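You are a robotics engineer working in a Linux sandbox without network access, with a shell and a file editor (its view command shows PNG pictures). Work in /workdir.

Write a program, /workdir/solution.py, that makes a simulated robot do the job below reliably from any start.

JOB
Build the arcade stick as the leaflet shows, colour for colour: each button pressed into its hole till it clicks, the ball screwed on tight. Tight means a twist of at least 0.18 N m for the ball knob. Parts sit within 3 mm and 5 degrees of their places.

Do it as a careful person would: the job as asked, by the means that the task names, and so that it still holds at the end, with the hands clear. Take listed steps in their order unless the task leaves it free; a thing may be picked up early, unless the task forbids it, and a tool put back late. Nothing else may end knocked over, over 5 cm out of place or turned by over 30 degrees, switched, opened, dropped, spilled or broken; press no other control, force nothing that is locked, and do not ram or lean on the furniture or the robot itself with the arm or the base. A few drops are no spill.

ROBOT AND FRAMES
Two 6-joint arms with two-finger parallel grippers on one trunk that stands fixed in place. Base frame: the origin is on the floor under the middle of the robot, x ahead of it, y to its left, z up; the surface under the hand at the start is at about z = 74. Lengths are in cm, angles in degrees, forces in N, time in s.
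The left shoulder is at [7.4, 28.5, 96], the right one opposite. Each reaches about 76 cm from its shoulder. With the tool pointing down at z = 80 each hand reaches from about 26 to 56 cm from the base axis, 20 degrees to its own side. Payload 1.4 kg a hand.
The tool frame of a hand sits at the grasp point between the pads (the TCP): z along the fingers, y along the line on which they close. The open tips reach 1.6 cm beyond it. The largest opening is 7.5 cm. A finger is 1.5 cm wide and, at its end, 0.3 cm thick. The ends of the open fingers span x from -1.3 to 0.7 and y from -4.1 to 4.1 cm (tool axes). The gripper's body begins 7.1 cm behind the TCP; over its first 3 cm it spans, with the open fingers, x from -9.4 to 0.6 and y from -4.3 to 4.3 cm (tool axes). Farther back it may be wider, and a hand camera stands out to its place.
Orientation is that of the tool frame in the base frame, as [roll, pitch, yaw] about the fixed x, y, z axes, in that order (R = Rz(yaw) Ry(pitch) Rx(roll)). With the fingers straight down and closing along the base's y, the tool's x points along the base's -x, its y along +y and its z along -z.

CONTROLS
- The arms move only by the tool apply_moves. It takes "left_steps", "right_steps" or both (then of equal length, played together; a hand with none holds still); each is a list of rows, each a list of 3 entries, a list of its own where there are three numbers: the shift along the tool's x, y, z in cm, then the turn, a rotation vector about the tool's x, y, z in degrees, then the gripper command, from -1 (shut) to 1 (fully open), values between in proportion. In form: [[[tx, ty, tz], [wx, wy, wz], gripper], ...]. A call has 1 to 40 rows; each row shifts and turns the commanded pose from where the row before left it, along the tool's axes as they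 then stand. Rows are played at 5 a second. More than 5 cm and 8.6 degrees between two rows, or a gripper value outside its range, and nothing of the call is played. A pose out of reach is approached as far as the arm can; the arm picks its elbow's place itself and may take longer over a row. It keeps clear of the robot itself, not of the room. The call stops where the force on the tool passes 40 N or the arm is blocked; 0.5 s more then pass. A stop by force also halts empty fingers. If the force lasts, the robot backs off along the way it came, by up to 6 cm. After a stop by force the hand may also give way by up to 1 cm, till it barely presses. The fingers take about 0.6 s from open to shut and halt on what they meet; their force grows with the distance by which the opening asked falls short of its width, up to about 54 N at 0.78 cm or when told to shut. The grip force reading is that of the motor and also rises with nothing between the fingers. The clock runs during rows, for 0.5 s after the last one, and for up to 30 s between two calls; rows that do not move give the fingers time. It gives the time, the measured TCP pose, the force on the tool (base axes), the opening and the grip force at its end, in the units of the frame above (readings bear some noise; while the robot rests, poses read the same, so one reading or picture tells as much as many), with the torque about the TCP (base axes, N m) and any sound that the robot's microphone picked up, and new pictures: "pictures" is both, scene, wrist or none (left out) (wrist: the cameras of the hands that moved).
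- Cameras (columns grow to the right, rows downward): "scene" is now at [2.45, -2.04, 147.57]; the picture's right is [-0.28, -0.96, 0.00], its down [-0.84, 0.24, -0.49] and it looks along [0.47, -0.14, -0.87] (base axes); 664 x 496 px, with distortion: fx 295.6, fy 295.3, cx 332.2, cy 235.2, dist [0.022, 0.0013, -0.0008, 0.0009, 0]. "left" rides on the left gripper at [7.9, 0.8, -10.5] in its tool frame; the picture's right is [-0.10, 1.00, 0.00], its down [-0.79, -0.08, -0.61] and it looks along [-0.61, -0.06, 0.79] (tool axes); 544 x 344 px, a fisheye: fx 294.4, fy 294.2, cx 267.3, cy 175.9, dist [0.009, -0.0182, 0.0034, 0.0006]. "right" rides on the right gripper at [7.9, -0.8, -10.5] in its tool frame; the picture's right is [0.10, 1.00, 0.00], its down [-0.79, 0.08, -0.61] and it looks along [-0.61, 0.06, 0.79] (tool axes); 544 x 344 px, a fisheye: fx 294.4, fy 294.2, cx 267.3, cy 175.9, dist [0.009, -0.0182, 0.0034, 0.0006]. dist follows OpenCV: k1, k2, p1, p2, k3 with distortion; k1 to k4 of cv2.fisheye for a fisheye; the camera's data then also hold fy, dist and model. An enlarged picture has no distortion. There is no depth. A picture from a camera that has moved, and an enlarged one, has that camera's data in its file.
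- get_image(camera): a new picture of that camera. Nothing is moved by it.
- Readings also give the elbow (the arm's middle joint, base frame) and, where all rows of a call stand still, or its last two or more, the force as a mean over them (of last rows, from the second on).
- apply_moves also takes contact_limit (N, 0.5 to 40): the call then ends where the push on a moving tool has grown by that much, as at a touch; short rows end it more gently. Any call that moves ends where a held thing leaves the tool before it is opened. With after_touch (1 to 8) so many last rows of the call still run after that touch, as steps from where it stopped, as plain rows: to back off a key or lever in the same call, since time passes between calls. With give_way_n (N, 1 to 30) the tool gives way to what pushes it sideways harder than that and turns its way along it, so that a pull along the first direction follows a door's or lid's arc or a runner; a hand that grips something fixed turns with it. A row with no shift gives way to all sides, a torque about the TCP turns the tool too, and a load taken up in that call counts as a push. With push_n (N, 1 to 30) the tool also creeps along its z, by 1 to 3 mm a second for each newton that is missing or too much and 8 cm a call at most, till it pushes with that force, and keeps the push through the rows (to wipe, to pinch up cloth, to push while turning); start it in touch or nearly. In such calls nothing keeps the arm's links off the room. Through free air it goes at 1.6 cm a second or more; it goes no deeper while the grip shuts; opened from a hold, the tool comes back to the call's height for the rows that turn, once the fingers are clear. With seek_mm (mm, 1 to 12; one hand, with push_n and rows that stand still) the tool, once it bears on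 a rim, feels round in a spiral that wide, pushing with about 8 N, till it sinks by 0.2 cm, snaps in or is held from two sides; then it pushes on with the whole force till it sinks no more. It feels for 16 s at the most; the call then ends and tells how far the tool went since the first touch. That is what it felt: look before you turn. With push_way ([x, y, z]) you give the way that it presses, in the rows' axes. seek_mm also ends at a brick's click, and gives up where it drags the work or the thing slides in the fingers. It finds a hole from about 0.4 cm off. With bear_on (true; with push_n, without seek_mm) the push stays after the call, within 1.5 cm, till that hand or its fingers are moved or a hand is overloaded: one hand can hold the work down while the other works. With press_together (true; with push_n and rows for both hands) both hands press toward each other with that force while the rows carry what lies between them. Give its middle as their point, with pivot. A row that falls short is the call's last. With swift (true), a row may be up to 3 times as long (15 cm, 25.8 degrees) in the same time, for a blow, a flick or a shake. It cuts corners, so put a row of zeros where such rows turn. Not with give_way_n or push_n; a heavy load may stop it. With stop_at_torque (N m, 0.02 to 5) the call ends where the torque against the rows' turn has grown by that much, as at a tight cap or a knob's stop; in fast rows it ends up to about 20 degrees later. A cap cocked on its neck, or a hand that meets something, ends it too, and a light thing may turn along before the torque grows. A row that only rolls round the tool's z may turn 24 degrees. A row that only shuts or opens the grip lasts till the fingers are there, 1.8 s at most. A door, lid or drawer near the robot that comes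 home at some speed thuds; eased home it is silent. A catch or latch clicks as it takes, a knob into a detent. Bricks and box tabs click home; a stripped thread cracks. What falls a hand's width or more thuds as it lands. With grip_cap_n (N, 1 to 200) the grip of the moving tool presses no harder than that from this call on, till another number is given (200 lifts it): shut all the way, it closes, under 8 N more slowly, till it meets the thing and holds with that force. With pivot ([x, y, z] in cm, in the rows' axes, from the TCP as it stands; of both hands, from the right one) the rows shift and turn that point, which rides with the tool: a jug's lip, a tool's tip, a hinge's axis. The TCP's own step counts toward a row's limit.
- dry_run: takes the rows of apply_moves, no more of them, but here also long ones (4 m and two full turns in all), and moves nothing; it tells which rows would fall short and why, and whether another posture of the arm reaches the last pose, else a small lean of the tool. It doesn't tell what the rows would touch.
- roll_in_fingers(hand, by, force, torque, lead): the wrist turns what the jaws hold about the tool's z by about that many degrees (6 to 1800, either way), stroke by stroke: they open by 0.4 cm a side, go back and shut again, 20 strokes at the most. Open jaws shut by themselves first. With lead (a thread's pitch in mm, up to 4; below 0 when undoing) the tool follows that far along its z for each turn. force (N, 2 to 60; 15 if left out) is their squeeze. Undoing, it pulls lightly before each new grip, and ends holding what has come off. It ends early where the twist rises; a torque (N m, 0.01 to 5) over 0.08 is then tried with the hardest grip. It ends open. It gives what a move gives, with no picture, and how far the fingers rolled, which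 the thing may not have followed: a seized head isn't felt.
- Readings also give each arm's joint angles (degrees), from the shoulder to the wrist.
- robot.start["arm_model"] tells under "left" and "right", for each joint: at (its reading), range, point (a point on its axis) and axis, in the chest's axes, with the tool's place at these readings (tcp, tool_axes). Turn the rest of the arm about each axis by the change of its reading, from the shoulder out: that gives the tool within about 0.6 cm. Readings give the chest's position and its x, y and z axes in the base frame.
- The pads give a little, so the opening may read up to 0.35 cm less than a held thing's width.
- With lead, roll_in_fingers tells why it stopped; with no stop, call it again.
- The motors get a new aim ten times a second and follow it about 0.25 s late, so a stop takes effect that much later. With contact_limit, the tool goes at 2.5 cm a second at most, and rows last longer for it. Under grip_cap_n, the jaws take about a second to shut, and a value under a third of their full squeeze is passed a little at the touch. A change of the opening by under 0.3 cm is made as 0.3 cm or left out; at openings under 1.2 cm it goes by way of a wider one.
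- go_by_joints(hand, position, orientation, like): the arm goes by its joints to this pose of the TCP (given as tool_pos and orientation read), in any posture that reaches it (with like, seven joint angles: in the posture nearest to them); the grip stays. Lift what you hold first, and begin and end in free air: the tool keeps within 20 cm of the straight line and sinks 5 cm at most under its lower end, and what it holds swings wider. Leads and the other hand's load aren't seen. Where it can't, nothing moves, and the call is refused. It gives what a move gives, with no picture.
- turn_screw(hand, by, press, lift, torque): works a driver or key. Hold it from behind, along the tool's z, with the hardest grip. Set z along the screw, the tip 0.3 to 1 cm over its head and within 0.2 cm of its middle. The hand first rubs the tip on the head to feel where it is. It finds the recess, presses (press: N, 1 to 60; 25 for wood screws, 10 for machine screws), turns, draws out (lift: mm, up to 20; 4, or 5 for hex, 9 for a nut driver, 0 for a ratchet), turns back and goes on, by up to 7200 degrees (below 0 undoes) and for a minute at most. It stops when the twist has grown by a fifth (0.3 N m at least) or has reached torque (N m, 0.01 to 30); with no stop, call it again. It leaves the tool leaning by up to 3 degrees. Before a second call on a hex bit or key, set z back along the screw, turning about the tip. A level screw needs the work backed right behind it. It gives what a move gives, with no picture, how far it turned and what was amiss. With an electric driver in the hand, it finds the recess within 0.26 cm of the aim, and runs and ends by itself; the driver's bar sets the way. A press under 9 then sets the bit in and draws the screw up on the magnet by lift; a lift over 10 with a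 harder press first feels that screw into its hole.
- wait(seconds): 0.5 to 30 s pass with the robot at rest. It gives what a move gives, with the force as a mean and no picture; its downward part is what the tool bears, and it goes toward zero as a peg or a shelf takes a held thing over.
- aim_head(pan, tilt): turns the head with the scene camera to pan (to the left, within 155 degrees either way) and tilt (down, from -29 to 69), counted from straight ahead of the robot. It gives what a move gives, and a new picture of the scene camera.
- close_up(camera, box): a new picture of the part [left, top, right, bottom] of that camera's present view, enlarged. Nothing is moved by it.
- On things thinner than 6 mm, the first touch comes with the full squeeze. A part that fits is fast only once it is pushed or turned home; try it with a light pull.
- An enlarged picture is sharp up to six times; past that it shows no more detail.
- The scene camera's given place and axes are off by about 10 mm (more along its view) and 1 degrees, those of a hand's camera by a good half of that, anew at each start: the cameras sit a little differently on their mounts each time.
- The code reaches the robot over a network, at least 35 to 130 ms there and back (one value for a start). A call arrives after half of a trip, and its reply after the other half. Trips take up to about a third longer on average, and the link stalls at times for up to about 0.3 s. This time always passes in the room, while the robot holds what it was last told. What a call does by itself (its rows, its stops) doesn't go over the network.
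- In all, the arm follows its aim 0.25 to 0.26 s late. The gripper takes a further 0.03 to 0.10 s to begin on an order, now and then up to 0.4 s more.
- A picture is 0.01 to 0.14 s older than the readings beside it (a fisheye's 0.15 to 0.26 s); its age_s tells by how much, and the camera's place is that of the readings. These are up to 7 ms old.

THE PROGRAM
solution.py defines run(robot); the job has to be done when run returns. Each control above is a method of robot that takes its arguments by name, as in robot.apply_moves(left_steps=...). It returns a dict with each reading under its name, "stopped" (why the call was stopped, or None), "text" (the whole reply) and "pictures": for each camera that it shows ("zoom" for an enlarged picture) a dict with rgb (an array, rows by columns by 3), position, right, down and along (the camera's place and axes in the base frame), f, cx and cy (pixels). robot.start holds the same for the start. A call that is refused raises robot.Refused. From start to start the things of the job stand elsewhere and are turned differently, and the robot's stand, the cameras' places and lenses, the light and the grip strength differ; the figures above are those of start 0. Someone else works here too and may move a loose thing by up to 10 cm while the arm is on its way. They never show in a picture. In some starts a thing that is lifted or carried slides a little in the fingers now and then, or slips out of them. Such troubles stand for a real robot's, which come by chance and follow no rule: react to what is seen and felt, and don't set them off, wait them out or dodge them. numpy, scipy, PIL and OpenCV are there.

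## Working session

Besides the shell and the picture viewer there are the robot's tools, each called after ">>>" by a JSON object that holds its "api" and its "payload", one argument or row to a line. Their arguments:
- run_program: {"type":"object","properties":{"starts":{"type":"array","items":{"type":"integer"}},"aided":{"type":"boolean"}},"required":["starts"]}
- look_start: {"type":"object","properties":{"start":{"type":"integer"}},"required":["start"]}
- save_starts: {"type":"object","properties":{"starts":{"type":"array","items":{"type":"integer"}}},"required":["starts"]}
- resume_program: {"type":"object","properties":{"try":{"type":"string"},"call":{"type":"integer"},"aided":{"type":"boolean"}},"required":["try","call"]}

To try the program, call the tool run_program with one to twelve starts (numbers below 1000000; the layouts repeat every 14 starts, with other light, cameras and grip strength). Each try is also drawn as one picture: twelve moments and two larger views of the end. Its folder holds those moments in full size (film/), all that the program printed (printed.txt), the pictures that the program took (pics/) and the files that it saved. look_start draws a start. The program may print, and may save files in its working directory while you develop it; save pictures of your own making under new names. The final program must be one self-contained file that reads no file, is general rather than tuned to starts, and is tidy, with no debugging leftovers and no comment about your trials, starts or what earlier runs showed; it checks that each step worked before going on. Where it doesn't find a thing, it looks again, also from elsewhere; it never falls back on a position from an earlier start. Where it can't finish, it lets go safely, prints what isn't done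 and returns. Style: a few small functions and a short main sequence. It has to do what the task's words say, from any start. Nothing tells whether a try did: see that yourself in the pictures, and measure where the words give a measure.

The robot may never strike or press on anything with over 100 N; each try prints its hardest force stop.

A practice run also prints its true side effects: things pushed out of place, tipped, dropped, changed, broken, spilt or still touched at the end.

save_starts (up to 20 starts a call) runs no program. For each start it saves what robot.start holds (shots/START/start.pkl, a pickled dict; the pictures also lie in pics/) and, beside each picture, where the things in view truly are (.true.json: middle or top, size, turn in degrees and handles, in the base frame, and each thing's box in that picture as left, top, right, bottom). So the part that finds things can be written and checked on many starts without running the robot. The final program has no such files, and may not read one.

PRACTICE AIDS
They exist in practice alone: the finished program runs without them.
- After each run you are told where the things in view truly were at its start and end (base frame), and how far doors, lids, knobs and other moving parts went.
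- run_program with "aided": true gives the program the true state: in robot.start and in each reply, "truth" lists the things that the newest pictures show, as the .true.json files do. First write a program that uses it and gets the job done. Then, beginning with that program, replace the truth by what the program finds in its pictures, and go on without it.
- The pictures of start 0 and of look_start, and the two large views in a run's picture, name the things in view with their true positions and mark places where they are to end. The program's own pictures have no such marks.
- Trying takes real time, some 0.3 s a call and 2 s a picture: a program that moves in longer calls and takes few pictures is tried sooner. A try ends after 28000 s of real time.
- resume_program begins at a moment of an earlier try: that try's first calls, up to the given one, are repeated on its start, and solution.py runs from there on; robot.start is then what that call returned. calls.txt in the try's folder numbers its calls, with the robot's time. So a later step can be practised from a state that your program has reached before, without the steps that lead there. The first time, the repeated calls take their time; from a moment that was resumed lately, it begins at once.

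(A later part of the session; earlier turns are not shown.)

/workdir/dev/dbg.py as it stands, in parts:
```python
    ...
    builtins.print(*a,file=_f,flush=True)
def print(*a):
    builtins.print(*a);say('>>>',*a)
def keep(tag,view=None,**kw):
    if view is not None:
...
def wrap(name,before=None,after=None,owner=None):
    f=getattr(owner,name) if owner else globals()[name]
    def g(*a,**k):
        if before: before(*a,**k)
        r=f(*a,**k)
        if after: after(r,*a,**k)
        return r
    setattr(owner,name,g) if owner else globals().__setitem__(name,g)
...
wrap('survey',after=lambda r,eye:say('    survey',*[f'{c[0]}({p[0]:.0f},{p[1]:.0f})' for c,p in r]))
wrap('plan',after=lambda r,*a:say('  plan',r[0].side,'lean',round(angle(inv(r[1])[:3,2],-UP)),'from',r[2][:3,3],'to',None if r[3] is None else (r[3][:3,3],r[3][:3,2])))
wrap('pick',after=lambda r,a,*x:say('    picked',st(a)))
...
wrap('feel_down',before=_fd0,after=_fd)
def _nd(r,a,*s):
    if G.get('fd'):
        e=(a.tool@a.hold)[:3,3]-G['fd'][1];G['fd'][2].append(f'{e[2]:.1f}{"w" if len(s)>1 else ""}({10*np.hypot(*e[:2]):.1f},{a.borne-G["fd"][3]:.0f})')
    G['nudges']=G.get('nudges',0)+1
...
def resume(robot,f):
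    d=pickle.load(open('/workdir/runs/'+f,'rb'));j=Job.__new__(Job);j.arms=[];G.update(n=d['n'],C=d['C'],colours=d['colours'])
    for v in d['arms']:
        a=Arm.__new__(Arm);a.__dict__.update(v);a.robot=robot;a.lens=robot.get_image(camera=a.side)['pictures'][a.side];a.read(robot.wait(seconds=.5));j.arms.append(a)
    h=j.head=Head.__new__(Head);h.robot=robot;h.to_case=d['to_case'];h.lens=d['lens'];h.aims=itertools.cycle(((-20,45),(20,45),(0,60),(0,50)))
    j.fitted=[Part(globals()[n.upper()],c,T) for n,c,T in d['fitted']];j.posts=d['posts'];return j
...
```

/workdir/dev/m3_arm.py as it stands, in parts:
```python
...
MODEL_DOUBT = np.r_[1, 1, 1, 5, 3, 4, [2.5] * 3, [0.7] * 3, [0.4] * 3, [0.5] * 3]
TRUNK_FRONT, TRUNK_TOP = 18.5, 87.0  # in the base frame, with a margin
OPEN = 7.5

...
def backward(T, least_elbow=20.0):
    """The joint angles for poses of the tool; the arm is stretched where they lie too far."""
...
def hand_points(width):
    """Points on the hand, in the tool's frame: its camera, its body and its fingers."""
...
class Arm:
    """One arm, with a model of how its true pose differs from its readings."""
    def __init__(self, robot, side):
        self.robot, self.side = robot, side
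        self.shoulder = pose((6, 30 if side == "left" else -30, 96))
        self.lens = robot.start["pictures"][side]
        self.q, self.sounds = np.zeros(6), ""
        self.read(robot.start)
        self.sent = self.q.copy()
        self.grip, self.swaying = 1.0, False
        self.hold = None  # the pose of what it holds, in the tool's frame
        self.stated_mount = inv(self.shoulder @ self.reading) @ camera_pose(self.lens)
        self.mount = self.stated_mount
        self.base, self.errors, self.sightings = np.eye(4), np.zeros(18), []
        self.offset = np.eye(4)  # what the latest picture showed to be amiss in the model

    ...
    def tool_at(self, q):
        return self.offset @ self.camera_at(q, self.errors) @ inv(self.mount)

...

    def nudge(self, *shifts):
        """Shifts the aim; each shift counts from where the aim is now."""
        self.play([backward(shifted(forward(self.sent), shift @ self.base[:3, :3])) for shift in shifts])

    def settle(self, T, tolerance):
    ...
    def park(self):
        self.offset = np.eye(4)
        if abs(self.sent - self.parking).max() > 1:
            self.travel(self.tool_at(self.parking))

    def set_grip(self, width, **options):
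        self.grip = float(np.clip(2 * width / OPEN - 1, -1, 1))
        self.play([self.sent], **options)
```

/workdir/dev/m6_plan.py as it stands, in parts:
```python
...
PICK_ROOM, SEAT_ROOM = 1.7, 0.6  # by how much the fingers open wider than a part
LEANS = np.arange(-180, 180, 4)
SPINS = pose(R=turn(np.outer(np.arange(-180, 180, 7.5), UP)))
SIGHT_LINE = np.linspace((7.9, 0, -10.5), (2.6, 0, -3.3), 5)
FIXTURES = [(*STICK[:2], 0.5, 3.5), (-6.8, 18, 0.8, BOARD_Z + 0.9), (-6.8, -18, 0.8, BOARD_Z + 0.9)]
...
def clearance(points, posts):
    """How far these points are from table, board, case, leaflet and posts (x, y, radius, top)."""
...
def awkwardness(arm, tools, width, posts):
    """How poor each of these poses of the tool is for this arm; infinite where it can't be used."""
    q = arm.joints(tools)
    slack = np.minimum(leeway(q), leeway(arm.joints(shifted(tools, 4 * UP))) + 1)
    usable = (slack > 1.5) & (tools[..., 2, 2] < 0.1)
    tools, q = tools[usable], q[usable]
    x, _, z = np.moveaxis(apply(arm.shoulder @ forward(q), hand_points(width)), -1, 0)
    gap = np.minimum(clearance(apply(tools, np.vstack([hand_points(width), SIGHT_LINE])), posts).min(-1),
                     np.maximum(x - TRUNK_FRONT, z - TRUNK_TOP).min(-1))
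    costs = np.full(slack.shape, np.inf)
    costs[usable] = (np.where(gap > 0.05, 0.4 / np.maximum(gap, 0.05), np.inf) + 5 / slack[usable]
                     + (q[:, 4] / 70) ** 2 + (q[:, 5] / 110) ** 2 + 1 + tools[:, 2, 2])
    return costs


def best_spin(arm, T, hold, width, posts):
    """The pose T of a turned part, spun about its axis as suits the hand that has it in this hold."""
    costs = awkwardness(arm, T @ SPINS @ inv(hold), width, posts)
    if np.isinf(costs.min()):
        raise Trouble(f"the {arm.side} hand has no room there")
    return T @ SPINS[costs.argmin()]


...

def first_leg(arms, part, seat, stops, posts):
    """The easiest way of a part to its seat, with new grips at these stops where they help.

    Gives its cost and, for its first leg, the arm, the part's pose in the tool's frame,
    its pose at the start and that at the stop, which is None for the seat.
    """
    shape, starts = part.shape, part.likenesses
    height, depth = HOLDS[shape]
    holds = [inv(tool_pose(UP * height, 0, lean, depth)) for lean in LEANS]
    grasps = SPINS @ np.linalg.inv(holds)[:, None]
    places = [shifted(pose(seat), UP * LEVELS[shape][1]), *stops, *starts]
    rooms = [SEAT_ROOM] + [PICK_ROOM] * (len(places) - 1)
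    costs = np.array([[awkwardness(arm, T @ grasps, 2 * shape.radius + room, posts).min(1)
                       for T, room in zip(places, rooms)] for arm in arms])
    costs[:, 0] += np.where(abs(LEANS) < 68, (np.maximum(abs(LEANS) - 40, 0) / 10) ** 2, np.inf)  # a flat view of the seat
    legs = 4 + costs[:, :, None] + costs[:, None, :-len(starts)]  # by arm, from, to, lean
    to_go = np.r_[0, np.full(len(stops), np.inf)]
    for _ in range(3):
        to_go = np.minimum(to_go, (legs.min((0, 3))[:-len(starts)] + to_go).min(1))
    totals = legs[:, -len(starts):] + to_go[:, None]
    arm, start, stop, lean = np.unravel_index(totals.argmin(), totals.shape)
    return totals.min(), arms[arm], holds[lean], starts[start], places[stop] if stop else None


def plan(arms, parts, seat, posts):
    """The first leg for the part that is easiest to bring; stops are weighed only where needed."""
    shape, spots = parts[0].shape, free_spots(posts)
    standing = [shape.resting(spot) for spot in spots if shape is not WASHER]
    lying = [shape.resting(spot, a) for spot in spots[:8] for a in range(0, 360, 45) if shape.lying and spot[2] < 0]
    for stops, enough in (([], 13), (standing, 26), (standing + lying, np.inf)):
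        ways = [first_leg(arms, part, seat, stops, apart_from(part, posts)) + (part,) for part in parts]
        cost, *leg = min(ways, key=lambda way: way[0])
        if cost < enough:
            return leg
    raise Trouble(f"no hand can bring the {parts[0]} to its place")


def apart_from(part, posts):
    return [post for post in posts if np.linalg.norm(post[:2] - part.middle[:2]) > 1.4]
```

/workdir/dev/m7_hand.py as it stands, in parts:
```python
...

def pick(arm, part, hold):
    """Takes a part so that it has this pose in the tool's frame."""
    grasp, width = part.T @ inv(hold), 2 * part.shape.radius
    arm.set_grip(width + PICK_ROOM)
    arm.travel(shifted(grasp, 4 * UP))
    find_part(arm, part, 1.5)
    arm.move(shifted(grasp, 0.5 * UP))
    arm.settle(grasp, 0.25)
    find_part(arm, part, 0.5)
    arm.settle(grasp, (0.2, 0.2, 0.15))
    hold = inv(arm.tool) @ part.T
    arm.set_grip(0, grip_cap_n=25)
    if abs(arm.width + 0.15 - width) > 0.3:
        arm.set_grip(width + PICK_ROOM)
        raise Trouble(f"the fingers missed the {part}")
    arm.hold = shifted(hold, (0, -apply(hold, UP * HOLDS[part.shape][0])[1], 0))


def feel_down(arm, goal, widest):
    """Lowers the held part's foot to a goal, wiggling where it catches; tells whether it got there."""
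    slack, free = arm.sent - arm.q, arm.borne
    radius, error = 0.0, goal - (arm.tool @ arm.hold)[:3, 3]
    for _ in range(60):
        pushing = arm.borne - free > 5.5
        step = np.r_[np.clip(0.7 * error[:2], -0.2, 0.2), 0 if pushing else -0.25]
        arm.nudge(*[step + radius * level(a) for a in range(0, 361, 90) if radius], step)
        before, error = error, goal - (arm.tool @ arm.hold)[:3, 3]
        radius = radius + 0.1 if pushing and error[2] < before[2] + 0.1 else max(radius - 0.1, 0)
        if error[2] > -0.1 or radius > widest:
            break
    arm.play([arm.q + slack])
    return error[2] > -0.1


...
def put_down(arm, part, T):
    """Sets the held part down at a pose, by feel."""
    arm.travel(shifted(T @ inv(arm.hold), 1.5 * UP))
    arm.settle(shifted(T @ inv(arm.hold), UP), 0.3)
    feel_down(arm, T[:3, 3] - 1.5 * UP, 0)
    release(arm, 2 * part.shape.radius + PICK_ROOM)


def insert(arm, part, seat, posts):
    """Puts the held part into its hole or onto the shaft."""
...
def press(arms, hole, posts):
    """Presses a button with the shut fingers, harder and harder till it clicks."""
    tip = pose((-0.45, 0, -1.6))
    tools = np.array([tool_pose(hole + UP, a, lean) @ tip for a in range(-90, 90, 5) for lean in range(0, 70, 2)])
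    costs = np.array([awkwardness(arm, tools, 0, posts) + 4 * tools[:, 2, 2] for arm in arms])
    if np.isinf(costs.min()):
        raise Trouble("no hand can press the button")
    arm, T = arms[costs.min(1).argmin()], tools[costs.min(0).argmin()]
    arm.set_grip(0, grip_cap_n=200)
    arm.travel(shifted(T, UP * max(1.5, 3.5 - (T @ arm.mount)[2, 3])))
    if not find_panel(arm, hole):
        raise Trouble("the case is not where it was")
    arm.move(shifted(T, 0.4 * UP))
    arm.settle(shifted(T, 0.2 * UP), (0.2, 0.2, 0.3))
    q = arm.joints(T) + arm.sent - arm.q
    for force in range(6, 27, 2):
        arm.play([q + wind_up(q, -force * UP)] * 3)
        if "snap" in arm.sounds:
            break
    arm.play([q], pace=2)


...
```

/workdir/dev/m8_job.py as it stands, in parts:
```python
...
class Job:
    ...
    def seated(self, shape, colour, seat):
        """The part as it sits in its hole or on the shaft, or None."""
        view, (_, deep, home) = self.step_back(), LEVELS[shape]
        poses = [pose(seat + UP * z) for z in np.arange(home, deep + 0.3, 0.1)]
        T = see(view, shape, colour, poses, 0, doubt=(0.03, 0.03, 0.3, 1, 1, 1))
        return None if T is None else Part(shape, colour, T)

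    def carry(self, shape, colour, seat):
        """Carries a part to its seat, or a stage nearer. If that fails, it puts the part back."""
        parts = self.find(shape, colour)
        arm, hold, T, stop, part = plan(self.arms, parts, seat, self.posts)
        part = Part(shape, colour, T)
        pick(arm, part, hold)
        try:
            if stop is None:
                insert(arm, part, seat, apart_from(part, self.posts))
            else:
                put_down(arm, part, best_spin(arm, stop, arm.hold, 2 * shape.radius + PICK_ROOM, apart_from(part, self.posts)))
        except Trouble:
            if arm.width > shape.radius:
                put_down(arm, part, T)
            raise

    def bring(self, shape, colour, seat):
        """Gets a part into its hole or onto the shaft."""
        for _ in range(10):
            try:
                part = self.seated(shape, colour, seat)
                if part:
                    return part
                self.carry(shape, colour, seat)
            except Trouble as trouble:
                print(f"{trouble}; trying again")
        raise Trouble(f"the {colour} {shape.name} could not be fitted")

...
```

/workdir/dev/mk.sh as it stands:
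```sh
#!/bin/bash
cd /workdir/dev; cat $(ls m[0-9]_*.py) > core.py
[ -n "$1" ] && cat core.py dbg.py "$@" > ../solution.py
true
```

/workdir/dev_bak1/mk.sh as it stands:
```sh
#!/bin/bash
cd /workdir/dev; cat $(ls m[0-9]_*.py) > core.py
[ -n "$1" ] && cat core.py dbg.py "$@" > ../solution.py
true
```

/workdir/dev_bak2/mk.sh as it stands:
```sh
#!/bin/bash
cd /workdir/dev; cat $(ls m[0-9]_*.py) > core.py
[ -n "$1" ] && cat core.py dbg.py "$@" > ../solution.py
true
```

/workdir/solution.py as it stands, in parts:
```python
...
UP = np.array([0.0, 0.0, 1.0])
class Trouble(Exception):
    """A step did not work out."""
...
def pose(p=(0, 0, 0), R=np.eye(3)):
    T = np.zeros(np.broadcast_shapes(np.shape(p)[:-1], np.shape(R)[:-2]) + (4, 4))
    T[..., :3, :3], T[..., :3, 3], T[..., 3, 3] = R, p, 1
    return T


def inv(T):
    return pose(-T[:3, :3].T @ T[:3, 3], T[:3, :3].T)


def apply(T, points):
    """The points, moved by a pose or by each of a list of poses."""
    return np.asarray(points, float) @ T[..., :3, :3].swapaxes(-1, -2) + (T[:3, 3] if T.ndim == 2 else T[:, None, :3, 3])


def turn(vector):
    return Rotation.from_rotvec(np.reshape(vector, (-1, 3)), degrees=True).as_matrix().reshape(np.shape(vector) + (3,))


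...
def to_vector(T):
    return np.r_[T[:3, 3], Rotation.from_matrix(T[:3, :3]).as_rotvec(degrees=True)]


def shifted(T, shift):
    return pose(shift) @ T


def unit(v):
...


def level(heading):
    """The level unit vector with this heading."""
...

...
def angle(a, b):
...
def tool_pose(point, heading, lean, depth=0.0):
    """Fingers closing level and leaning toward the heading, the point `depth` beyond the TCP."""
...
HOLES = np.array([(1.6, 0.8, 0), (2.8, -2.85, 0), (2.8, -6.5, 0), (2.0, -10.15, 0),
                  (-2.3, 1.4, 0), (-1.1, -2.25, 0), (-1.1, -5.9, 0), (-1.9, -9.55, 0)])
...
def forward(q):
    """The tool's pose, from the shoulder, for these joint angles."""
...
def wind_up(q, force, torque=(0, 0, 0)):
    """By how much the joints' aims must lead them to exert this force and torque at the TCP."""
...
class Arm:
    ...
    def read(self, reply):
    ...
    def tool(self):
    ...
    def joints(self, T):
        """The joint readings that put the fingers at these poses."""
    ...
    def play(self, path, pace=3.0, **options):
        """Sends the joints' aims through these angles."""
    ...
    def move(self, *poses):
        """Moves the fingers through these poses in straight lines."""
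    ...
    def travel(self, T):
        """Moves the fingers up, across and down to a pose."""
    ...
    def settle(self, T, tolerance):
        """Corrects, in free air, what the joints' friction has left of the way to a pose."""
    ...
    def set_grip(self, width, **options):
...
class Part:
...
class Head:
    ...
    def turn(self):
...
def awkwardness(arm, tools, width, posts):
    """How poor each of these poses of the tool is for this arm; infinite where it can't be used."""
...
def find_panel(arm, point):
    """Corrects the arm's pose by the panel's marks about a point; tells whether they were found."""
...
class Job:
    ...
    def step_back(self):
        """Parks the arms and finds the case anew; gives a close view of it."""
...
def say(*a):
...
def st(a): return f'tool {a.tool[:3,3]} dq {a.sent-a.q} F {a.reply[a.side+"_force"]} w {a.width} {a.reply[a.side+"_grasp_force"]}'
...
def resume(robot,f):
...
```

```bash
cd /workdir/dev; cat > e17.py <<'E'
def to_button(j,hole):
    j.step_back();arms=j.arms;posts=j.posts
    tip = pose((-0.45, 0, -1.6))
    tools = np.array([tool_pose(hole + UP, a, lean) @ tip for a in range(-90, 90, 5) for lean in range(0, 70, 2)])
    costs = np.array([awkwardness(arm, tools, 0, posts) + 4 * tools[:, 2, 2] for arm in arms])
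    arm, T = arms[costs.min(1).argmin()], tools[costs.min(0).argmin()]
    arm.set_grip(0, grip_cap_n=200)
    arm.travel(shifted(T, UP * max(1.5, 3.5 - (T @ arm.mount)[2, 3])))
    find_panel(arm, hole)
    arm.move(shifted(T, 0.4 * UP))
    arm.settle(shifted(T, 0.2 * UP), (0.2, 0.2, 0.3))
    return arm,T,arm.joints(T) + arm.sent - arm.q
def rep(tag,a): say(tag,'tip',apply(a.tool,(.45,0,1.6)),'lean',round(angle(a.tool[:3,2],-UP),1),'lag',to_vector(inv(forward(a.q))@forward(a.sent)),st(a),a.sounds,a.reply['t'])
def main(robot):
    j=resume(robot,'022_start8/ck118.pkl')
    arm,T,q=to_button(j,HOLES[0])
    try:
        for F in np.arange(5,11,.5):
            arm.play([q+wind_up(q,-F*UP)]*4);rep(F,arm)
    except Trouble: rep('stopped',arm)
    for pre in (6,):
        arm,T,q=to_button(j,HOLES[0])
        arm.play([q+wind_up(q,-pre*UP)]*2);rep('pre',arm)
        way=unit(forward(q+wind_up(q,-(pre+6)*UP))[:3,3]-forward(arm.sent)[:3,3])@forward(arm.sent)[:3,:3]
        r=robot.apply_moves(left_steps=[[[0,0,0],[0,0,0],-1]]*30,push_n=16,push_way=way.tolist(),bear_on=True);arm.read(r);rep('push',arm)
        r=robot.wait(seconds=.5);arm.read(r);rep('after',arm)
        r=robot.apply_moves(left_steps=[[[0,0,0],[0,0,0],-1]]*30,push_n=16,push_way=way.tolist());arm.read(r);rep('push2',arm)
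        r=robot.wait(seconds=.5);arm.read(r);rep('after',arm)
E
./mk.sh e17.py; python3 -c "import ast;ast.parse(open('../solution.py').read())"
```

```text
(no output)
```

>>> {"api": "resume_program", "payload": {
  "try": "022_start8",
  "call": 118,
  "aided": true
}}

```text
start 8: the program ran to its end; ended at 224 s after 34 calls; force stops 0; side effects: arcade board is still touched; arcade button0 is still touched; picture: runs/024_start8/film.png
truly, at the start (base frame, cm): arcade stick case middle [68.0, 8.0, 79.2], turned -90.0 degrees; shaft sleeve middle [38.4, 18.6, 75.3], turned -154.0 degrees; dust washer middle [61.2, 32.0, 75.8], turned -90.0 degrees; arcade button middle [45.6, -2.3, 75.4], turned 81.0 degrees; arcade button middle [54.7, 34.1, 76.3], turned 90.0 degrees; arcade button middle [46.2, 5.3, 75.4], turned 60.0 degrees; arcade button middle [56.3, 27.1, 76.3], turned 0.0 degrees; arcade button middle [46.9, -20.0, 75.4], turned 112.0 degrees; arcade button middle [41.6, 12.2, 75.4], turned 68.0 degrees; arcade button middle [46.8, 21.1, 75.4], turned 48.0 degrees; arcade button middle [46.9, -9.5, 75.4], turned 59.0 degrees; ball knob middle [56.5, -17.5, 76.6], turned 174.0 degrees; arcade stick work board middle [67.2, 8.0, 74.8], turned -90.0 degrees
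truly, at the end (base frame, cm): arcade stick case middle [68.1, 8.0, 79.2], turned -90.0 degrees; shaft sleeve middle [38.4, 18.6, 75.3], turned -154.0 degrees; dust washer middle [61.2, 32.0, 75.8], turned -90.0 degrees; arcade button middle [69.7, 8.8, 79.3], turned 69.0 degrees; arcade button middle [54.7, 34.1, 76.3], turned 90.0 degrees; arcade button middle [46.2, 5.3, 75.4], turned 60.0 degrees; arcade button middle [56.3, 27.1, 76.3], turned 0.0 degrees; arcade button middle [46.9, -20.0, 75.4], turned 112.0 degrees; arcade button middle [41.6, 12.2, 75.4], turned 68.0 degrees; arcade button middle [46.8, 21.1, 75.4], turned 48.0 degrees; arcade button middle [46.9, -9.5, 75.4], turned 59.0 degrees; ball knob middle [56.5, -17.5, 76.5], turned 174.0 degrees; arcade stick work board middle [67.2, 8.0, 74.8], turned -90.0 degrees; arcade stick leaflet middle [95.9, 10.9, 87.3], turned -89.0 degrees; teal t-shirt middle [70.2, 52.0, 75.1], its own corners (two of the hem, then the upper outer ends) [[54.5, 47.4, 74.9], [54.5, 56.6, 75.0], [64.7, 62.0, 75.0], [64.7, 41.9, 75.0]], the middle of its top edge [51.9, 52.0, 74.2], 28% lying open
```

```bash
cd /workdir; cut -c1-330 runs/024_start8/dbg.txt
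```

```text
    k0 find_case marks 561 cam z 69.6 [-0.    0.    0.    0.01 -0.    0.01]
    k1 find_panel marks 396 cam z 5.0 
      offset [-0.06 -0.01  0.05] [-0.03  0.12 -0.1 ]
5.0 tip [1.9  0.6  0.82] lean 53.0 lag [ 5.28 -0.34  0.5   0.31  8.41 -0.4 ] tool [0.96 0.95 2.14] dq [-0.14  2.44  0.58  5.39  0.1  -0.3 ] F [5.5, -1.3, 4.2] w 0.0 41.1  178.0
5.5 tip [1.8  0.61 0.77] lean 52.6 lag [ 5.76 -0.33  0.59  0.26  8.97 -0.4 ] tool [0.87 0.96 2.1 ] dq [-0.14  2.7   0.8   5.47  0.16 -0.28] F [-0.1, 1.4, 4.6] w 0.0 41.1  179.3
6.0 tip [1.75 0.63 0.78] lean 52.3 lag [ 6.3  -0.34  0.68  0.27  9.52 -0.35] tool [0.82 0.97 2.11] dq [-0.14  2.87  1.31  5.35  0.17 -0.23] F [1.8, -0.1, 6.8] w 0.0 40.6  180.7
6.5 tip [1.65 0.53 0.75] lean 52.1 lag [ 6.8  -0.23  0.74  0.21 10.19 -0.37] tool [0.73 0.87 2.08] dq [-0.04  3.1   1.53  5.57  0.17 -0.16] F [1.5, 0.7, 6.4] w 0.0 41.2  182.1
7.0 tip [1.65 0.52 0.72] lean 52.3 lag [ 7.33 -0.24  0.71  0.24 11.25 -0.35] tool [0.72 0.87 2.05] dq [-0.04  3.46  1.21  6.58  0.18 -0.12] F [1.7, 0.1, 6.7] w 0.0 40.7  183.5
7.5 tip [1.65 0.49 0.67] lean 52.4 lag [ 7.86 -0.23  0.66  0.25 12.21 -0.39] tool [0.72 0.83 2.  ] dq [-0.01  3.7   1.15  7.36  0.18 -0.12] F [2.3, -0.2, 7.9] w 0.0 40.8  184.8
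   !! 138 apply_moves ['stopped in row 4 (left hand): the arm was blocked (hand on something outside); the commanded pose is now the measured one']
stopped tip [2.31 0.28 1.46] lean 54.5 lag [0. 0. 0. 0. 0. 0.] tool [1.33 0.64 2.76] dq [0. 0. 0. 0. 0. 0.] F [0.2, 0.2, -0.9] w 0.0 40.9  186.7
    k0 find_case marks 561 cam z 69.6 [-0. -0.  0. -0.  0.  0.]
    k2 find_panel marks 395 cam z 5.1 
      offset [-0.06  0.04  0.06] [ 0.02  0.13 -0.03]
pre tip [1.74 0.6  0.78] lean 52.7 lag [ 6.29 -0.29  0.73  0.35  9.89 -0.47] tool [0.8  0.94 2.1 ] dq [-0.05  3.42  0.05  6.42  0.05 -0.28] F [2.7, -0.2, 6.7] w 0.0 41.2  208.4
   !! 149 apply_moves ['heard: snap', 'stopped in row 30 (left hand): the arm was blocked (hand on something outside); the commanded pose is now the measured one']
push tip [1.52 0.67 1.25] lean 65.5 lag [ 6.26 -0.31  0.04  0.81 22.62 -0.76] tool [0.33 1.09 2.32] dq [ -0.05   9.37 -21.6   34.87   0.05  -0.27] F [-2.0, 0.7, 0.8] w 0.0 40.4 snap 215.5
after tip [1.29 0.74 0.97] lean 64.6 lag [ 5.94 -0.29  0.23  0.78 21.71 -0.73] tool [0.11 1.17 2.06] dq [ -0.05   9.43 -21.59  33.88   0.05  -0.26] F [-0.3, -0.2, 0.9] w 0.0 41.1 snap 216.5
push2 tip [2.23 0.45 0.59] lean 75.0 lag [ 5.45 -0.33 -1.64  1.22 32.18 -0.93] tool [0.88 0.93 1.44] dq [ -0.05   6.02 -27.04  53.22  -0.02  -0.23] F [2.4, -0.8, 9.0] w 0.0 40.8 snap 223.1
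after tip [2.23 0.45 0.59] lean 75.0 lag [ 5.45 -0.33 -1.64  1.22 32.18 -0.93] tool [0.88 0.93 1.44] dq [ -0.05   6.02 -27.04  53.22  -0.02  -0.23] F [1.6, -1.1, 10.0] w 0.0 40.5 snap 224.2
end call 152 t 224.2 wall 96
```

```bash
cd /workdir/dev; python3 - <<'E'
def sub(f,a,b):
    s=open(f).read();assert s.count(a)==1,(f,a,s.count(a));open(f,'w').write(s.replace(a,b))
sub('m3_arm.py','''TRUNK_FRONT, TRUNK_TOP = 18.5, 87.0  # in the base frame, with a margin
''','''TRUNK_FRONT, TRUNK_TOP, SHOULDER_ROOM = 18.5, 87.0, 9.5  # in the base frame, with a margin
''')
sub('m3_arm.py','''        self.grip, self.swaying = 1.0, False
''','''        self.grip, self.swaying, self.aim_known = 1.0, False, True
''')
sub('m3_arm.py','''                self.sent = self.q.copy()
                raise Trouble(f"the {self.side} arm''','''                self.sent, self.aim_known = self.q.copy(), False
                raise Trouble(f"the {self.side} arm''')
sub('m3_arm.py','''    def nudge(self, *shifts):
        """Shifts the aim; each shift counts from where the aim is now."""
        self.play([backward(shifted(forward(self.sent), shift @ self.base[:3, :3])) for shift in shifts])
''','''    def nudge(self, *shifts, tilt=(0, 0, 0)):
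        """Shifts and tilts the aim; each shift counts from where the aim is now."""
        aim, axes = forward(self.sent), self.base[:3, :3]
        self.play(backward(pose(aim[:3, 3] + shifts @ axes, turn(tilt @ axes) @ aim[:3, :3])))
''')
sub('m3_arm.py','''            self.travel(self.tool_at(self.parking))
''','''            self.travel(self.tool_at(self.parking))
        if not self.aim_known:
            T = self.shoulder @ forward(self.parking)
            orientation = Rotation.from_matrix(T[:3, :3]).as_euler("xyz", degrees=True)
            self.read(self.robot.go_by_joints(hand=self.side, position=T[:3, 3].tolist(), orientation=orientation.tolist()))
            self.sent, self.aim_known = self.parking, True
''')
sub('m6_plan.py','''    x, _, z = np.moveaxis(apply(arm.shoulder @ forward(q), hand_points(width)), -1, 0)
    gap = np.minimum(clearance(apply(tools, np.vstack([hand_points(width), SIGHT_LINE])), posts).min(-1),
                     np.maximum(x - TRUNK_FRONT, z - TRUNK_TOP).min(-1))
''','''    points = apply(forward(q), hand_points(width))
    x, _, z = np.moveaxis(points + arm.shoulder[:3, 3], -1, 0)
    gap = np.min([clearance(apply(tools, np.vstack([hand_points(width), SIGHT_LINE])), posts).min(-1),
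                  np.maximum(x - TRUNK_FRONT, z - TRUNK_TOP).min(-1),
                  np.linalg.norm(points[..., :2], axis=-1).min(-1) - SHOULDER_ROOM], 0)
''')
sub('m6_plan.py','def first_leg(arms, part, seat, stops, posts):','def first_leg(arms, part, seat, stops, posts, whim):')
sub('m6_plan.py','''    totals = legs[:, -len(starts):] + to_go[:, None]
''','''    totals = legs[:, -len(starts):] + to_go[:, None] + DICE.uniform(0, whim, (len(arms), 1, 1, len(LEANS)))
''')
sub('m6_plan.py','''def plan(arms, parts, seat, posts):
    """The first leg for the part that is easiest to bring; stops are weighed only where needed."""''','''def plan(arms, parts, seat, posts, whim):
    """The first leg for the part that is easiest to bring; `whim` lets other ways have a chance."""''')
sub('m6_plan.py','apart_from(part, posts)) + (part,)','apart_from(part, posts), whim) + (part,)')
sub('m6_plan.py','''SIGHT_LINE =''','''DICE = np.random.default_rng(0)
SIGHT_LINE =''')
sub('m7_hand.py','''def pick(arm, part, hold):
    """Takes a part so that it has this pose in the tool's frame."""
    grasp, width = part.T @ inv(hold), 2 * part.shape.radius
''','''def pick(arm, part, hold, posts):
    """Takes a part so that it has this pose in the tool's frame."""
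    width = 2 * part.shape.radius
    part.T = best_spin(arm, part.T, hold, width + PICK_ROOM, posts)
    grasp = part.T @ inv(hold)
''')
sub('m7_hand.py','''    slack, free = arm.sent - arm.q, arm.borne
''','''    slack, free, upright = arm.sent - arm.q, arm.borne, arm.tool
''')
sub('m7_hand.py','''        arm.nudge(*[step + radius * level(a) for a in range(0, 361, 90) if radius], step)
''','''        tilt = np.clip(0.6 * to_vector(upright @ inv(arm.tool))[3:], -1, 1)
        arm.nudge(*[step + radius * level(a) for a in range(0, 361, 90) if radius], step, tilt=tilt)
''')
sub('m7_hand.py','''        arm.play([q + wind_up(q, -force * UP)] * 3)
        if "snap" in arm.sounds:
            break
    arm.play([q], pace=2)
''','''        arm.play([q + wind_up(q, -force * UP)], pace=4.5)
        if "snap" in arm.sounds:
            break
    arm.play([q + wind_up(q, -5 * UP)], pace=4.5)
    arm.play([q], pace=2)
''')
sub('m8_job.py','''    def carry(self, shape, colour, seat):''','''    def carry(self, shape, colour, seat, failures):''')
sub('m8_job.py','''        arm, hold, T, stop, part = plan(self.arms, parts, seat, self.posts)
        part = Part(shape, colour, T)
        pick(arm, part, hold)
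        try:
            if stop is None:
                insert(arm, part, seat, apart_from(part, self.posts))
            else:
                put_down(arm, part, best_spin(arm, stop, arm.hold, 2 * shape.radius + PICK_ROOM, apart_from(part, self.posts)))
        except Trouble:
            if arm.width > shape.radius:
                put_down(arm, part, T)
            raise
''','''        arm, hold, T, stop, part = plan(self.arms, parts, seat, self.posts, whim=2 * max(failures - 1, 0))
        part, posts = Part(shape, colour, T), apart_from(part, self.posts)
        pick(arm, part, hold, posts)
        try:
            if stop is None:
                insert(arm, part, seat, posts)
            else:
                put_down(arm, part, best_spin(arm, stop, arm.hold, 2 * shape.radius + PICK_ROOM, posts))
        except Trouble:
            if arm.width > shape.radius:
                put_down(arm, part, part.T)
            raise
''')
sub('m8_job.py','''        for _ in range(10):
            try:
                part = self.seated(shape, colour, seat)
                if part:
                    return part
                self.carry(shape, colour, seat)
            except Trouble as trouble:
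''','''        failures = 0
        for _ in range(12):
            try:
                part = self.seated(shape, colour, seat)
                if part:
                    return part
                self.carry(shape, colour, seat, failures)
            except Trouble as trouble:
                failures += 1
''')
s=open('dbg.py').read()
s=s.replace("wrap('plan',after=lambda r,*a:","wrap('plan',after=lambda r,*a,**k:").replace("def _nd(r,a,*s):","def _nd(r,a,*s,**k):")
s=s.replace("a=Arm.__new__(Arm);a.__dict__.update(v);","a=Arm.__new__(Arm);a.aim_known=True;a.__dict__.update(v);")
s=s.replace("def print(*a):\n    builtins.print(*a);say('>>>',*a)","def print(*a):\n    say('>>>',*a,*G.pop('pr',[]))\n    if not str(a[0]).endswith('again'): builtins.print(*a)")
open('dbg.py','w').write(s)
E
grep -n "plan(\|first_leg(" tp.py; ./mk.sh full.py; python3 -c "import ast;ast.parse(open('../solution.py').read())"; cat tp.py
```

```text
32:            try: arm,hold,T,stop,_=plan(arms,[p],seat,posts)
from core import *
from lay import layout
import pickle,sys,time
np.set_printoptions(precision=1,suppress=True,linewidth=200)
class R: pass
def setup(s,seed=None):
    r=R();r.start=pickle.load(open(f'/workdir/shots/{s}/start.pkl','rb'))
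    L=layout(s);c=[t for t in L if 'case' in t['name']][0]
    case=pose(np.r_[c['centre'][:2],80],turn(UP*(c['yaw']+90)));tc=inv(case)
    arms=[Arm(r,x) for x in('left','right')]
    for a in arms:
        a.base=tc@a.shoulder
        if seed is not None: a.errors[:6]=np.random.default_rng(seed).normal(size=6)*[.5,.7,.7,2.5,1.5,2]
    parts=[]
    for t in L:
        sh={'button':BUTTON,'sleeve':SLEEVE,'washer':WASHER,'knob':BALL}.get(t['name'].split()[-1])
        if sh:
            spot=apply(tc,np.r_[t['centre'][:2],t['foot_top_z'][0]])
            if t['tilt']>10: say=print(s,t['centre'],t['yaw'],t['tilt']) if 0 else 0;spot[2]=floor_z(spot)
            parts.append(Part(sh,'x',sh.resting(spot,(t['yaw']+(90 if sh is BUTTON else 90))) if t['tilt']>10 else pose(spot)))
    return arms,parts
def post(p): return (*p.middle[:2],1.9,p.middle[2]+1.6)
def seated(h): return [(*h[:2],1.6,.25),(*h[:2],1.2,.75)]
if __name__=='__main__':
  for s in map(int,sys.argv[1:]):
    arms,parts=setup(s);done=[];out=[];t0=time.time();rng=np.random.default_rng(s)
    B=[p for p in parts if p.shape is BUTTON];rng.shuffle(B)
    for p,seat in list(zip(B,HOLES))+[([q for q in parts if q.shape is sh][0],STICK) for sh in (SLEEVE,WASHER,BALL)]:
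        o=p.shape.name[:2]+':'
        for leg in range(5):
            posts=FIXTURES+[post(q) for q in parts]+done
            try: arm,hold,T,stop,_=plan(arms,[p],seat,posts)
            except Trouble as e: o+='FAIL';break
            lean=round(angle(inv(hold)[:3,2],-UP))
            if stop is None:
                T=best_spin(arm,pose(seat+UP*LEVELS[p.shape][1]),hold,2*p.shape.radius+SEAT_ROOM,posts)
                c=awkwardness(arm,(T@inv(hold))[None],2*p.shape.radius+SEAT_ROOM,posts)[0]
                o+=f'{arm.side[0]}{lean}[{c:.0f}]';break
            p.T=stop;o+=f'{arm.side[0]}{lean}({p.middle[0]:.0f},{p.middle[1]:.0f}{"L" if stop[2,2]<.5 else ""})'
        out.append(o);parts.remove(p)
        if p.shape is BUTTON: done+=seated(seat)
    print(s,f'{time.time()-t0:.0f}s',*out)
```

>>> {"api": "run_program", "payload": {
  "starts": [0,8,9,4],
  "aided": true
}}

```text
start 0: the program ran to its end; ended at 1805 s after 1238 calls; force stops 1, the hardest at 40 N; side effects: none; picture: runs/025_start0/film.png
truly, at the start (base frame, cm): arcade stick case middle [58.0, -12.0, 79.2], turned -90.0 degrees; shaft sleeve middle [39.8, 0.3, 75.3], turned -46.0 degrees; dust washer middle [51.2, 12.0, 75.8], turned -90.0 degrees; arcade button middle [52.1, -38.9, 76.3], turned -165.0 degrees; arcade button middle [32.5, -2.1, 75.4], turned -154.0 degrees; arcade button middle [35.3, -16.0, 75.4], turned 177.0 degrees; arcade button middle [32.7, -8.4, 75.4], turned -164.0 degrees; arcade button middle [43.4, -42.2, 75.4], turned -12.0 degrees; arcade button middle [32.9, 16.4, 75.4], turned -71.0 degrees; arcade button middle [31.0, 6.2, 75.4], turned 93.0 degrees; arcade button middle [34.7, -37.7, 75.4], turned 161.0 degrees; ball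 knob middle [35.6, -27.7, 75.7], turned -142.0 degrees; arcade stick work board middle [57.2, -12.0, 74.8], turned -90.0 degrees
truly, at the end (base frame, cm): arcade stick case middle [58.3, -11.7, 79.2], turned -90.0 degrees; shaft sleeve middle [58.2, -4.0, 81.2], turned -25.0 degrees; dust washer middle [58.2, -4.0, 80.0], turned -85.0 degrees; arcade button middle [59.9, -10.9, 79.3], turned -134.0 degrees; arcade button middle [61.1, -14.6, 79.3], turned 147.0 degrees; arcade button middle [61.1, -18.2, 79.3], turned -175.0 degrees; arcade button middle [57.2, -17.6, 79.3], turned -157.0 degrees; arcade button middle [56.0, -10.3, 79.3], turned 61.0 degrees; arcade button middle [57.2, -14.0, 79.3], turned -147.0 degrees; arcade button middle [60.3, -21.9, 79.3], turned 70.0 degrees; arcade button middle [56.4, -21.3, 79.3], turned -144.0 degrees; ball knob middle [58.3, -3.9, 84.2], turned -168.0 degrees; teal t-shirt middle [60.2, 32.0, 75.1], its own corners (two of the hem, then the upper outer ends) [[44.5, 27.4, 74.9], [44.5, 36.6, 75.0], [54.7, 42.0, 75.0], [54.7, 21.9, 75.0]], the middle of its top edge [41.9, 32.0, 74.2], 28% lying open
Not finished: the ball did not get tight. Fitted so far: red button, yellow button, green button, white button, green button, red button, white button, yellow button, blue sleeve, orange washer.

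start 8: the program ran to its end; ended at 265 s after 182 calls; force stops 0; side effects: none; picture: runs/025_start8/film.png
truly, at the start (base frame, cm): arcade stick case middle [68.0, 8.0, 79.2], turned -90.0 degrees; shaft sleeve middle [38.4, 18.6, 75.3], turned -154.0 degrees; dust washer middle [61.2, 32.0, 75.8], turned -90.0 degrees; arcade button middle [45.6, -2.3, 75.4], turned 81.0 degrees; arcade button middle [54.7, 34.1, 76.3], turned 90.0 degrees; arcade button middle [46.2, 5.3, 75.4], turned 60.0 degrees; arcade button middle [56.3, 27.1, 76.3], turned 0.0 degrees; arcade button middle [46.9, -20.0, 75.4], turned 112.0 degrees; arcade button middle [41.6, 12.2, 75.4], turned 68.0 degrees; arcade button middle [46.8, 21.1, 75.4], turned 48.0 degrees; arcade button middle [46.9, -9.5, 75.4], turned 59.0 degrees; ball knob middle [56.5, -17.5, 76.6], turned 174.0 degrees; arcade stick work board middle [67.2, 8.0, 74.8], turned -90.0 degrees
truly, at the end (base frame, cm): arcade stick case middle [68.0, 8.0, 79.2], turned -90.0 degrees; shaft sleeve middle [38.4, 18.6, 75.3], turned -154.0 degrees; dust washer middle [61.2, 32.0, 75.8], turned -90.0 degrees; arcade button middle [69.6, 8.8, 79.4], turned 85.0 degrees; arcade button middle [54.7, 34.1, 76.3], turned 90.0 degrees; arcade button middle [46.2, 5.3, 75.4], turned 60.0 degrees; arcade button middle [56.3, 27.1, 76.3], turned 0.0 degrees; arcade button middle [46.9, -20.0, 75.4], turned 112.0 degrees; arcade button middle [41.6, 12.2, 75.4], turned 68.0 degrees; arcade button middle [46.8, 21.1, 75.4], turned 48.0 degrees; arcade button middle [46.9, -9.5, 75.4], turned 59.0 degrees; ball knob middle [56.5, -17.5, 76.6], turned 174.0 degrees
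Not finished: the red button did not click. Fitted so far: nothing.

start 9: the program ran to its end; ended at 219 s after 146 calls; force stops 0; side effects: none; picture: runs/025_start9/film.png
truly, at the start (base frame, cm): arcade stick case middle [68.2, 9.6, 79.2], turned -90.0 degrees; shaft sleeve middle [46.4, 8.6, 75.3], turned -119.0 degrees; dust washer middle [61.4, 33.6, 75.8], turned -90.0 degrees; arcade button middle [41.5, -10.4, 75.4], turned -82.0 degrees; arcade button middle [37.8, 26.2, 75.4], turned -25.0 degrees; arcade button middle [45.5, 3.9, 75.4], turned 93.0 degrees; arcade button middle [44.0, 13.5, 75.4], turned 172.0 degrees; arcade button middle [62.9, -17.3, 76.3], turned -154.0 degrees; arcade button middle [54.2, 12.7, 76.3], turned -90.0 degrees; arcade button middle [37.5, 10.6, 75.4], turned 129.0 degrees; arcade button middle [47.4, -6.6, 75.4], turned -49.0 degrees; ball knob middle [65.6, -10.2, 76.6], turned 26.0 degrees; arcade stick work board middle [67.4, 9.6, 74.8], turned -90.0 degrees
truly, at the end (base frame, cm): arcade stick case middle [68.2, 9.6, 79.2], turned -90.0 degrees; shaft sleeve middle [46.4, 8.6, 75.3], turned -119.0 degrees; dust washer middle [61.4, 33.6, 75.8], turned -90.0 degrees; arcade button middle [69.8, 10.4, 79.4], turned -44.0 degrees; arcade button middle [37.8, 26.2, 75.4], turned -25.0 degrees; arcade button middle [45.5, 3.9, 75.4], turned 93.0 degrees; arcade button middle [44.0, 13.5, 75.4], turned 172.0 degrees; arcade button middle [62.9, -17.3, 76.3], turned -154.0 degrees; arcade button middle [54.2, 12.7, 76.3], turned -90.0 degrees; arcade button middle [37.5, 10.6, 75.4], turned 129.0 degrees; arcade button middle [47.4, -6.6, 75.4], turned -49.0 degrees; ball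 knob middle [65.6, -10.2, 76.6], turned 26.0 degrees
Not finished: the red button did not click. Fitted so far: nothing.

start 4: the program ran to its end; ended at 871 s after 678 calls; force stops 0; side effects: none; picture: runs/025_start4/film.png
truly, at the start (base frame, cm): arcade stick case middle [58.0, -7.0, 79.2], turned -90.0 degrees; shaft sleeve middle [39.9, 18.6, 74.7], turned 90.0 degrees; dust washer middle [51.2, 17.0, 75.8], turned -90.0 degrees; arcade button middle [32.2, -18.6, 75.4], turned 30.0 degrees; arcade button middle [45.4, 18.0, 76.3], turned -14.0 degrees; arcade button middle [32.4, -5.4, 75.4], turned -102.0 degrees; arcade button middle [35.1, -11.7, 75.4], turned 171.0 degrees; arcade button middle [37.5, -27.8, 75.4], turned -28.0 degrees; arcade button middle [36.5, 4.0, 75.4], turned 122.0 degrees; arcade button middle [35.9, 16.1, 75.4], turned 140.0 degrees; arcade button middle [44.8, -29.7, 76.3], turned 55.0 degrees; ball knob middle [56.0, -31.0, 76.6], turned -121.0 degrees; arcade stick work board middle [57.2, -7.0, 74.8], turned -90.0 degrees; teal t-shirt middle [60.2, 37.0, 75.1], its own corners (two of the hem, then the upper outer ends) [[44.5, 32.4, 74.9], [44.5, 41.6, 75.0], [54.7, 47.0, 75.0], [54.7, 26.9, 75.0]], the middle of its top edge [41.9, 37.0, 74.2], 28% lying open
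truly, at the end (base frame, cm): arcade stick case middle [58.1, -7.0, 79.2], turned -90.0 degrees; shaft sleeve middle [39.9, 18.6, 74.7], turned 90.0 degrees; dust washer middle [51.3, 17.0, 75.8], turned -90.0 degrees; arcade button middle [57.0, -9.2, 79.3], turned 36.0 degrees; arcade button middle [56.0, -16.6, 80.7], turned -40.0 degrees; arcade button middle [60.9, -13.4, 79.3], turned -115.0 degrees; arcade button middle [57.0, -12.9, 79.3], turned 176.0 degrees; arcade button middle [55.8, -5.6, 79.3], turned -6.0 degrees; arcade button middle [59.7, -6.1, 79.3], turned 101.0 degrees; arcade button middle [60.1, -17.1, 79.3], turned 102.0 degrees; arcade button middle [60.9, -9.8, 79.3], turned 102.0 degrees; ball knob middle [56.1, -31.0, 76.6], turned -120.0 degrees; teal t-shirt middle [60.2, 37.0, 75.1], its own corners (two of the hem, then the upper outer ends) [[44.5, 32.4, 74.9], [44.5, 41.6, 75.0], [54.7, 47.0, 75.0], [54.7, 26.9, 75.0]], the middle of its top edge [41.9, 37.0, 74.2], 28% lying open
Not finished: the yellow button could not be fitted. Fitted so far: red button, yellow button, green button, white button, green button, red button, white button.
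```

```bash
cd /workdir; echo 8; tail -n +12 runs/025_start8/dbg.txt | cut -c1-520 | head -24; echo 9;  grep -E "feel|press|>>>|!!" runs/025_start9/dbg.txt | cut -c1-420 | head -8
```

```text
8
    k4 find_part red button OK 0.90 0.91 [-22.44 -10.46  -4.47] d [-0.01 -0.15  0.03] tilt 0.4 (array([-22.4, -10.3,  -4.6]), 0, 81.0)
    k5 find_part red button OK 0.73 0.74 [-22.45 -10.35  -4.55] d [-0.02 -0.04 -0.05] tilt 0.3 (array([-22.4, -10.3,  -4.6]), 0, 81.0)
    picked tool [-23.08  -9.87  -3.28] dq [ 0.36  0.48  0.16 -0.28 -0.24  0.25] F [-2.9, 2.2, 1.1] w 3.19 20.5
    feel False foot [ 0.32 -0.29  1.61] | 2.2(1.1,3) 2.1(0.7,4) 1.8(0.9,2) 1.6(0.7,3) 1.6(1.8,3) 1.6(3.1,3) 1.6(4.1,3) 1.6(4.0,4) 1.5(3.7,3) 1.5(3.7,4) 1.5(3.6,4) 1.5(3.5,4) 1.5(3.4,5) 1.5(3.3,4) 1.5(3.4,3) 1.5(3.1,6) 1.5(3.1,4)
>>> the left hand has no room there; trying again
    k0 find_case marks 577 cam z 69.7 [-0.  0.  0.  0.  0.  0.]
    k6 seated red button none 0.40 0.00 [ 1.6   0.81 -0.52] d [-0.    0.01 -0.02] tilt 1.0 (array([-11.7,  19.1,  -3.7]), 0, 0.0)
    survey r(-27,4) r(-23,-10) y(-22,-17) y(-14,26) g(-22,-2) g(-22,-28) w(-20,13) w(-11,19) b(-30,11) b(-12,-25) o(-7,24)
    k7 inspect red button OK 0.80 0.98 [-26.51   4.15  -4.22] d [ 0.09 -0.13  0.28] tilt 0.0 (array([-26.4,   4.2,  -4.6]), 0, 68.0)
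    k8 inspect red button OK 0.79 0.98 [-22.38 -10.54  -4.28] d [ 0.16 -0.23  0.22] tilt 0.0 (array([-22.3, -10.5,  -4.6]), 0, 82.0)
  plan left lean 52 from [-22.25 -10.55  -6.  ] to None
    k9 find_part red button OK 0.89 0.92 [-22.27 -10.73  -4.49] d [-0.02 -0.19  0.01] tilt 0.4 (array([-22.3, -10.5,  -4.6]), 0, 82.0)
    k10 find_part red button OK 0.71 0.77 [-22.25 -10.53  -4.5 ] d [-0.    0.01 -0.  ] tilt 0.2 (array([-22.3, -10.5,  -4.6]), 0, 82.0)
    picked tool [-22.89 -10.16  -3.35] dq [-0.05  0.63  0.22 -0.22  0.21 -0.13] F [-1.6, 2.4, 2.6] w 3.19 20.8
    k11 find_panel marks 402 cam z 5.7 
      offset [-0.03  0.16  0.04] [0.01 0.11 0.06]
    k12 find_hold red button OK 0.77 0.75 [0.98 1.43 4.02] d [-0.02  0.   -0.02] tilt 0.3 (array([1. , 1.4, 3.8]), 0, 90.0)
    k13 find_panel marks 403 cam z 4.0 
      offset [-0.09  0.06  0.02] [ 0.03  0.13 -0.02]
    feel True foot [-0.05 -0.01 -0.06] | 1.6(1.3,0) 1.5(1.1,-0) 1.0(1.3,0) 0.6(1.6,0) 0.5(0.5,-1) 0.1(0.4,-1) 0.1(0.5,-0) -0.0(0.3,0)
    k0 find_case marks 560 cam z 69.6 [ 0.    0.    0.    0.01 -0.01  0.  ]
    k14 seated red button OK 0.82 0.97 [ 1.59  0.79 -0.39] d [-0.01 -0.01  0.11] tilt 0.7 (array([ 1.6,  0.8, -0.6]), 0, 85.0)
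    k15 find_panel marks 365 cam z 5.5 
      offset [-0.1   0.04  0.01] [-0.02  0.12 -0.1 ]
9
    feel True foot [-0.05  0.06 -0.07] | 1.5(0.2,1) 1.4(0.5,1) 1.1(0.3,2) 1.0(0.6,3) 1.1(3.0,1) 0.7(2.2,2) 0.7(2.0,2) 0.7(1.7,2) 0.5(0.3,2) 0.1(0.9,2) -0.2(1.1,1)
   !! 100 apply_moves ['stopped in row 1 (left hand): the arm was blocked (hand on something outside); the commanded pose is now the measured one']
>>> the left arm was stopped: stopped in row 1 (left hand): the arm was blocked (hand on something outside); the commanded pose is now the measured one; trying again 6:7[1.5 0.8 0.8] 8:9[1.6 0.7 0.6]
   !! 115 apply_moves ['stopped in row 1 (left hand): the arm was blocked (hand on something outside); the commanded pose is now the measured one']
>>> the left arm was stopped: stopped in row 1 (left hand): the arm was blocked (hand on something outside); the commanded pose is now the measured one; trying again 10:1[-43.7  34.   19.7] 6:6[1.4 0.7 0.8] 8:8[1.4 0.6 0.7]
   !! 130 apply_moves ['stopped in row 1 (left hand): the arm was blocked (hand on something outside); the commanded pose is now the measured one']
>>> the left arm was stopped: stopped in row 1 (left hand): the arm was blocked (hand on something outside); the commanded pose is now the measured one; trying again 10:1[-43.8  34.   19.7] 6:7[1.3 0.7 0.7] 8:9[1.5 0.6 0.6] 10:12[1.5 0.7 0.5]
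   !! 144 apply_moves ['stopped in row 1 (left hand): the arm was blocked (hand on something outside); the commanded pose is now the measured one']
```

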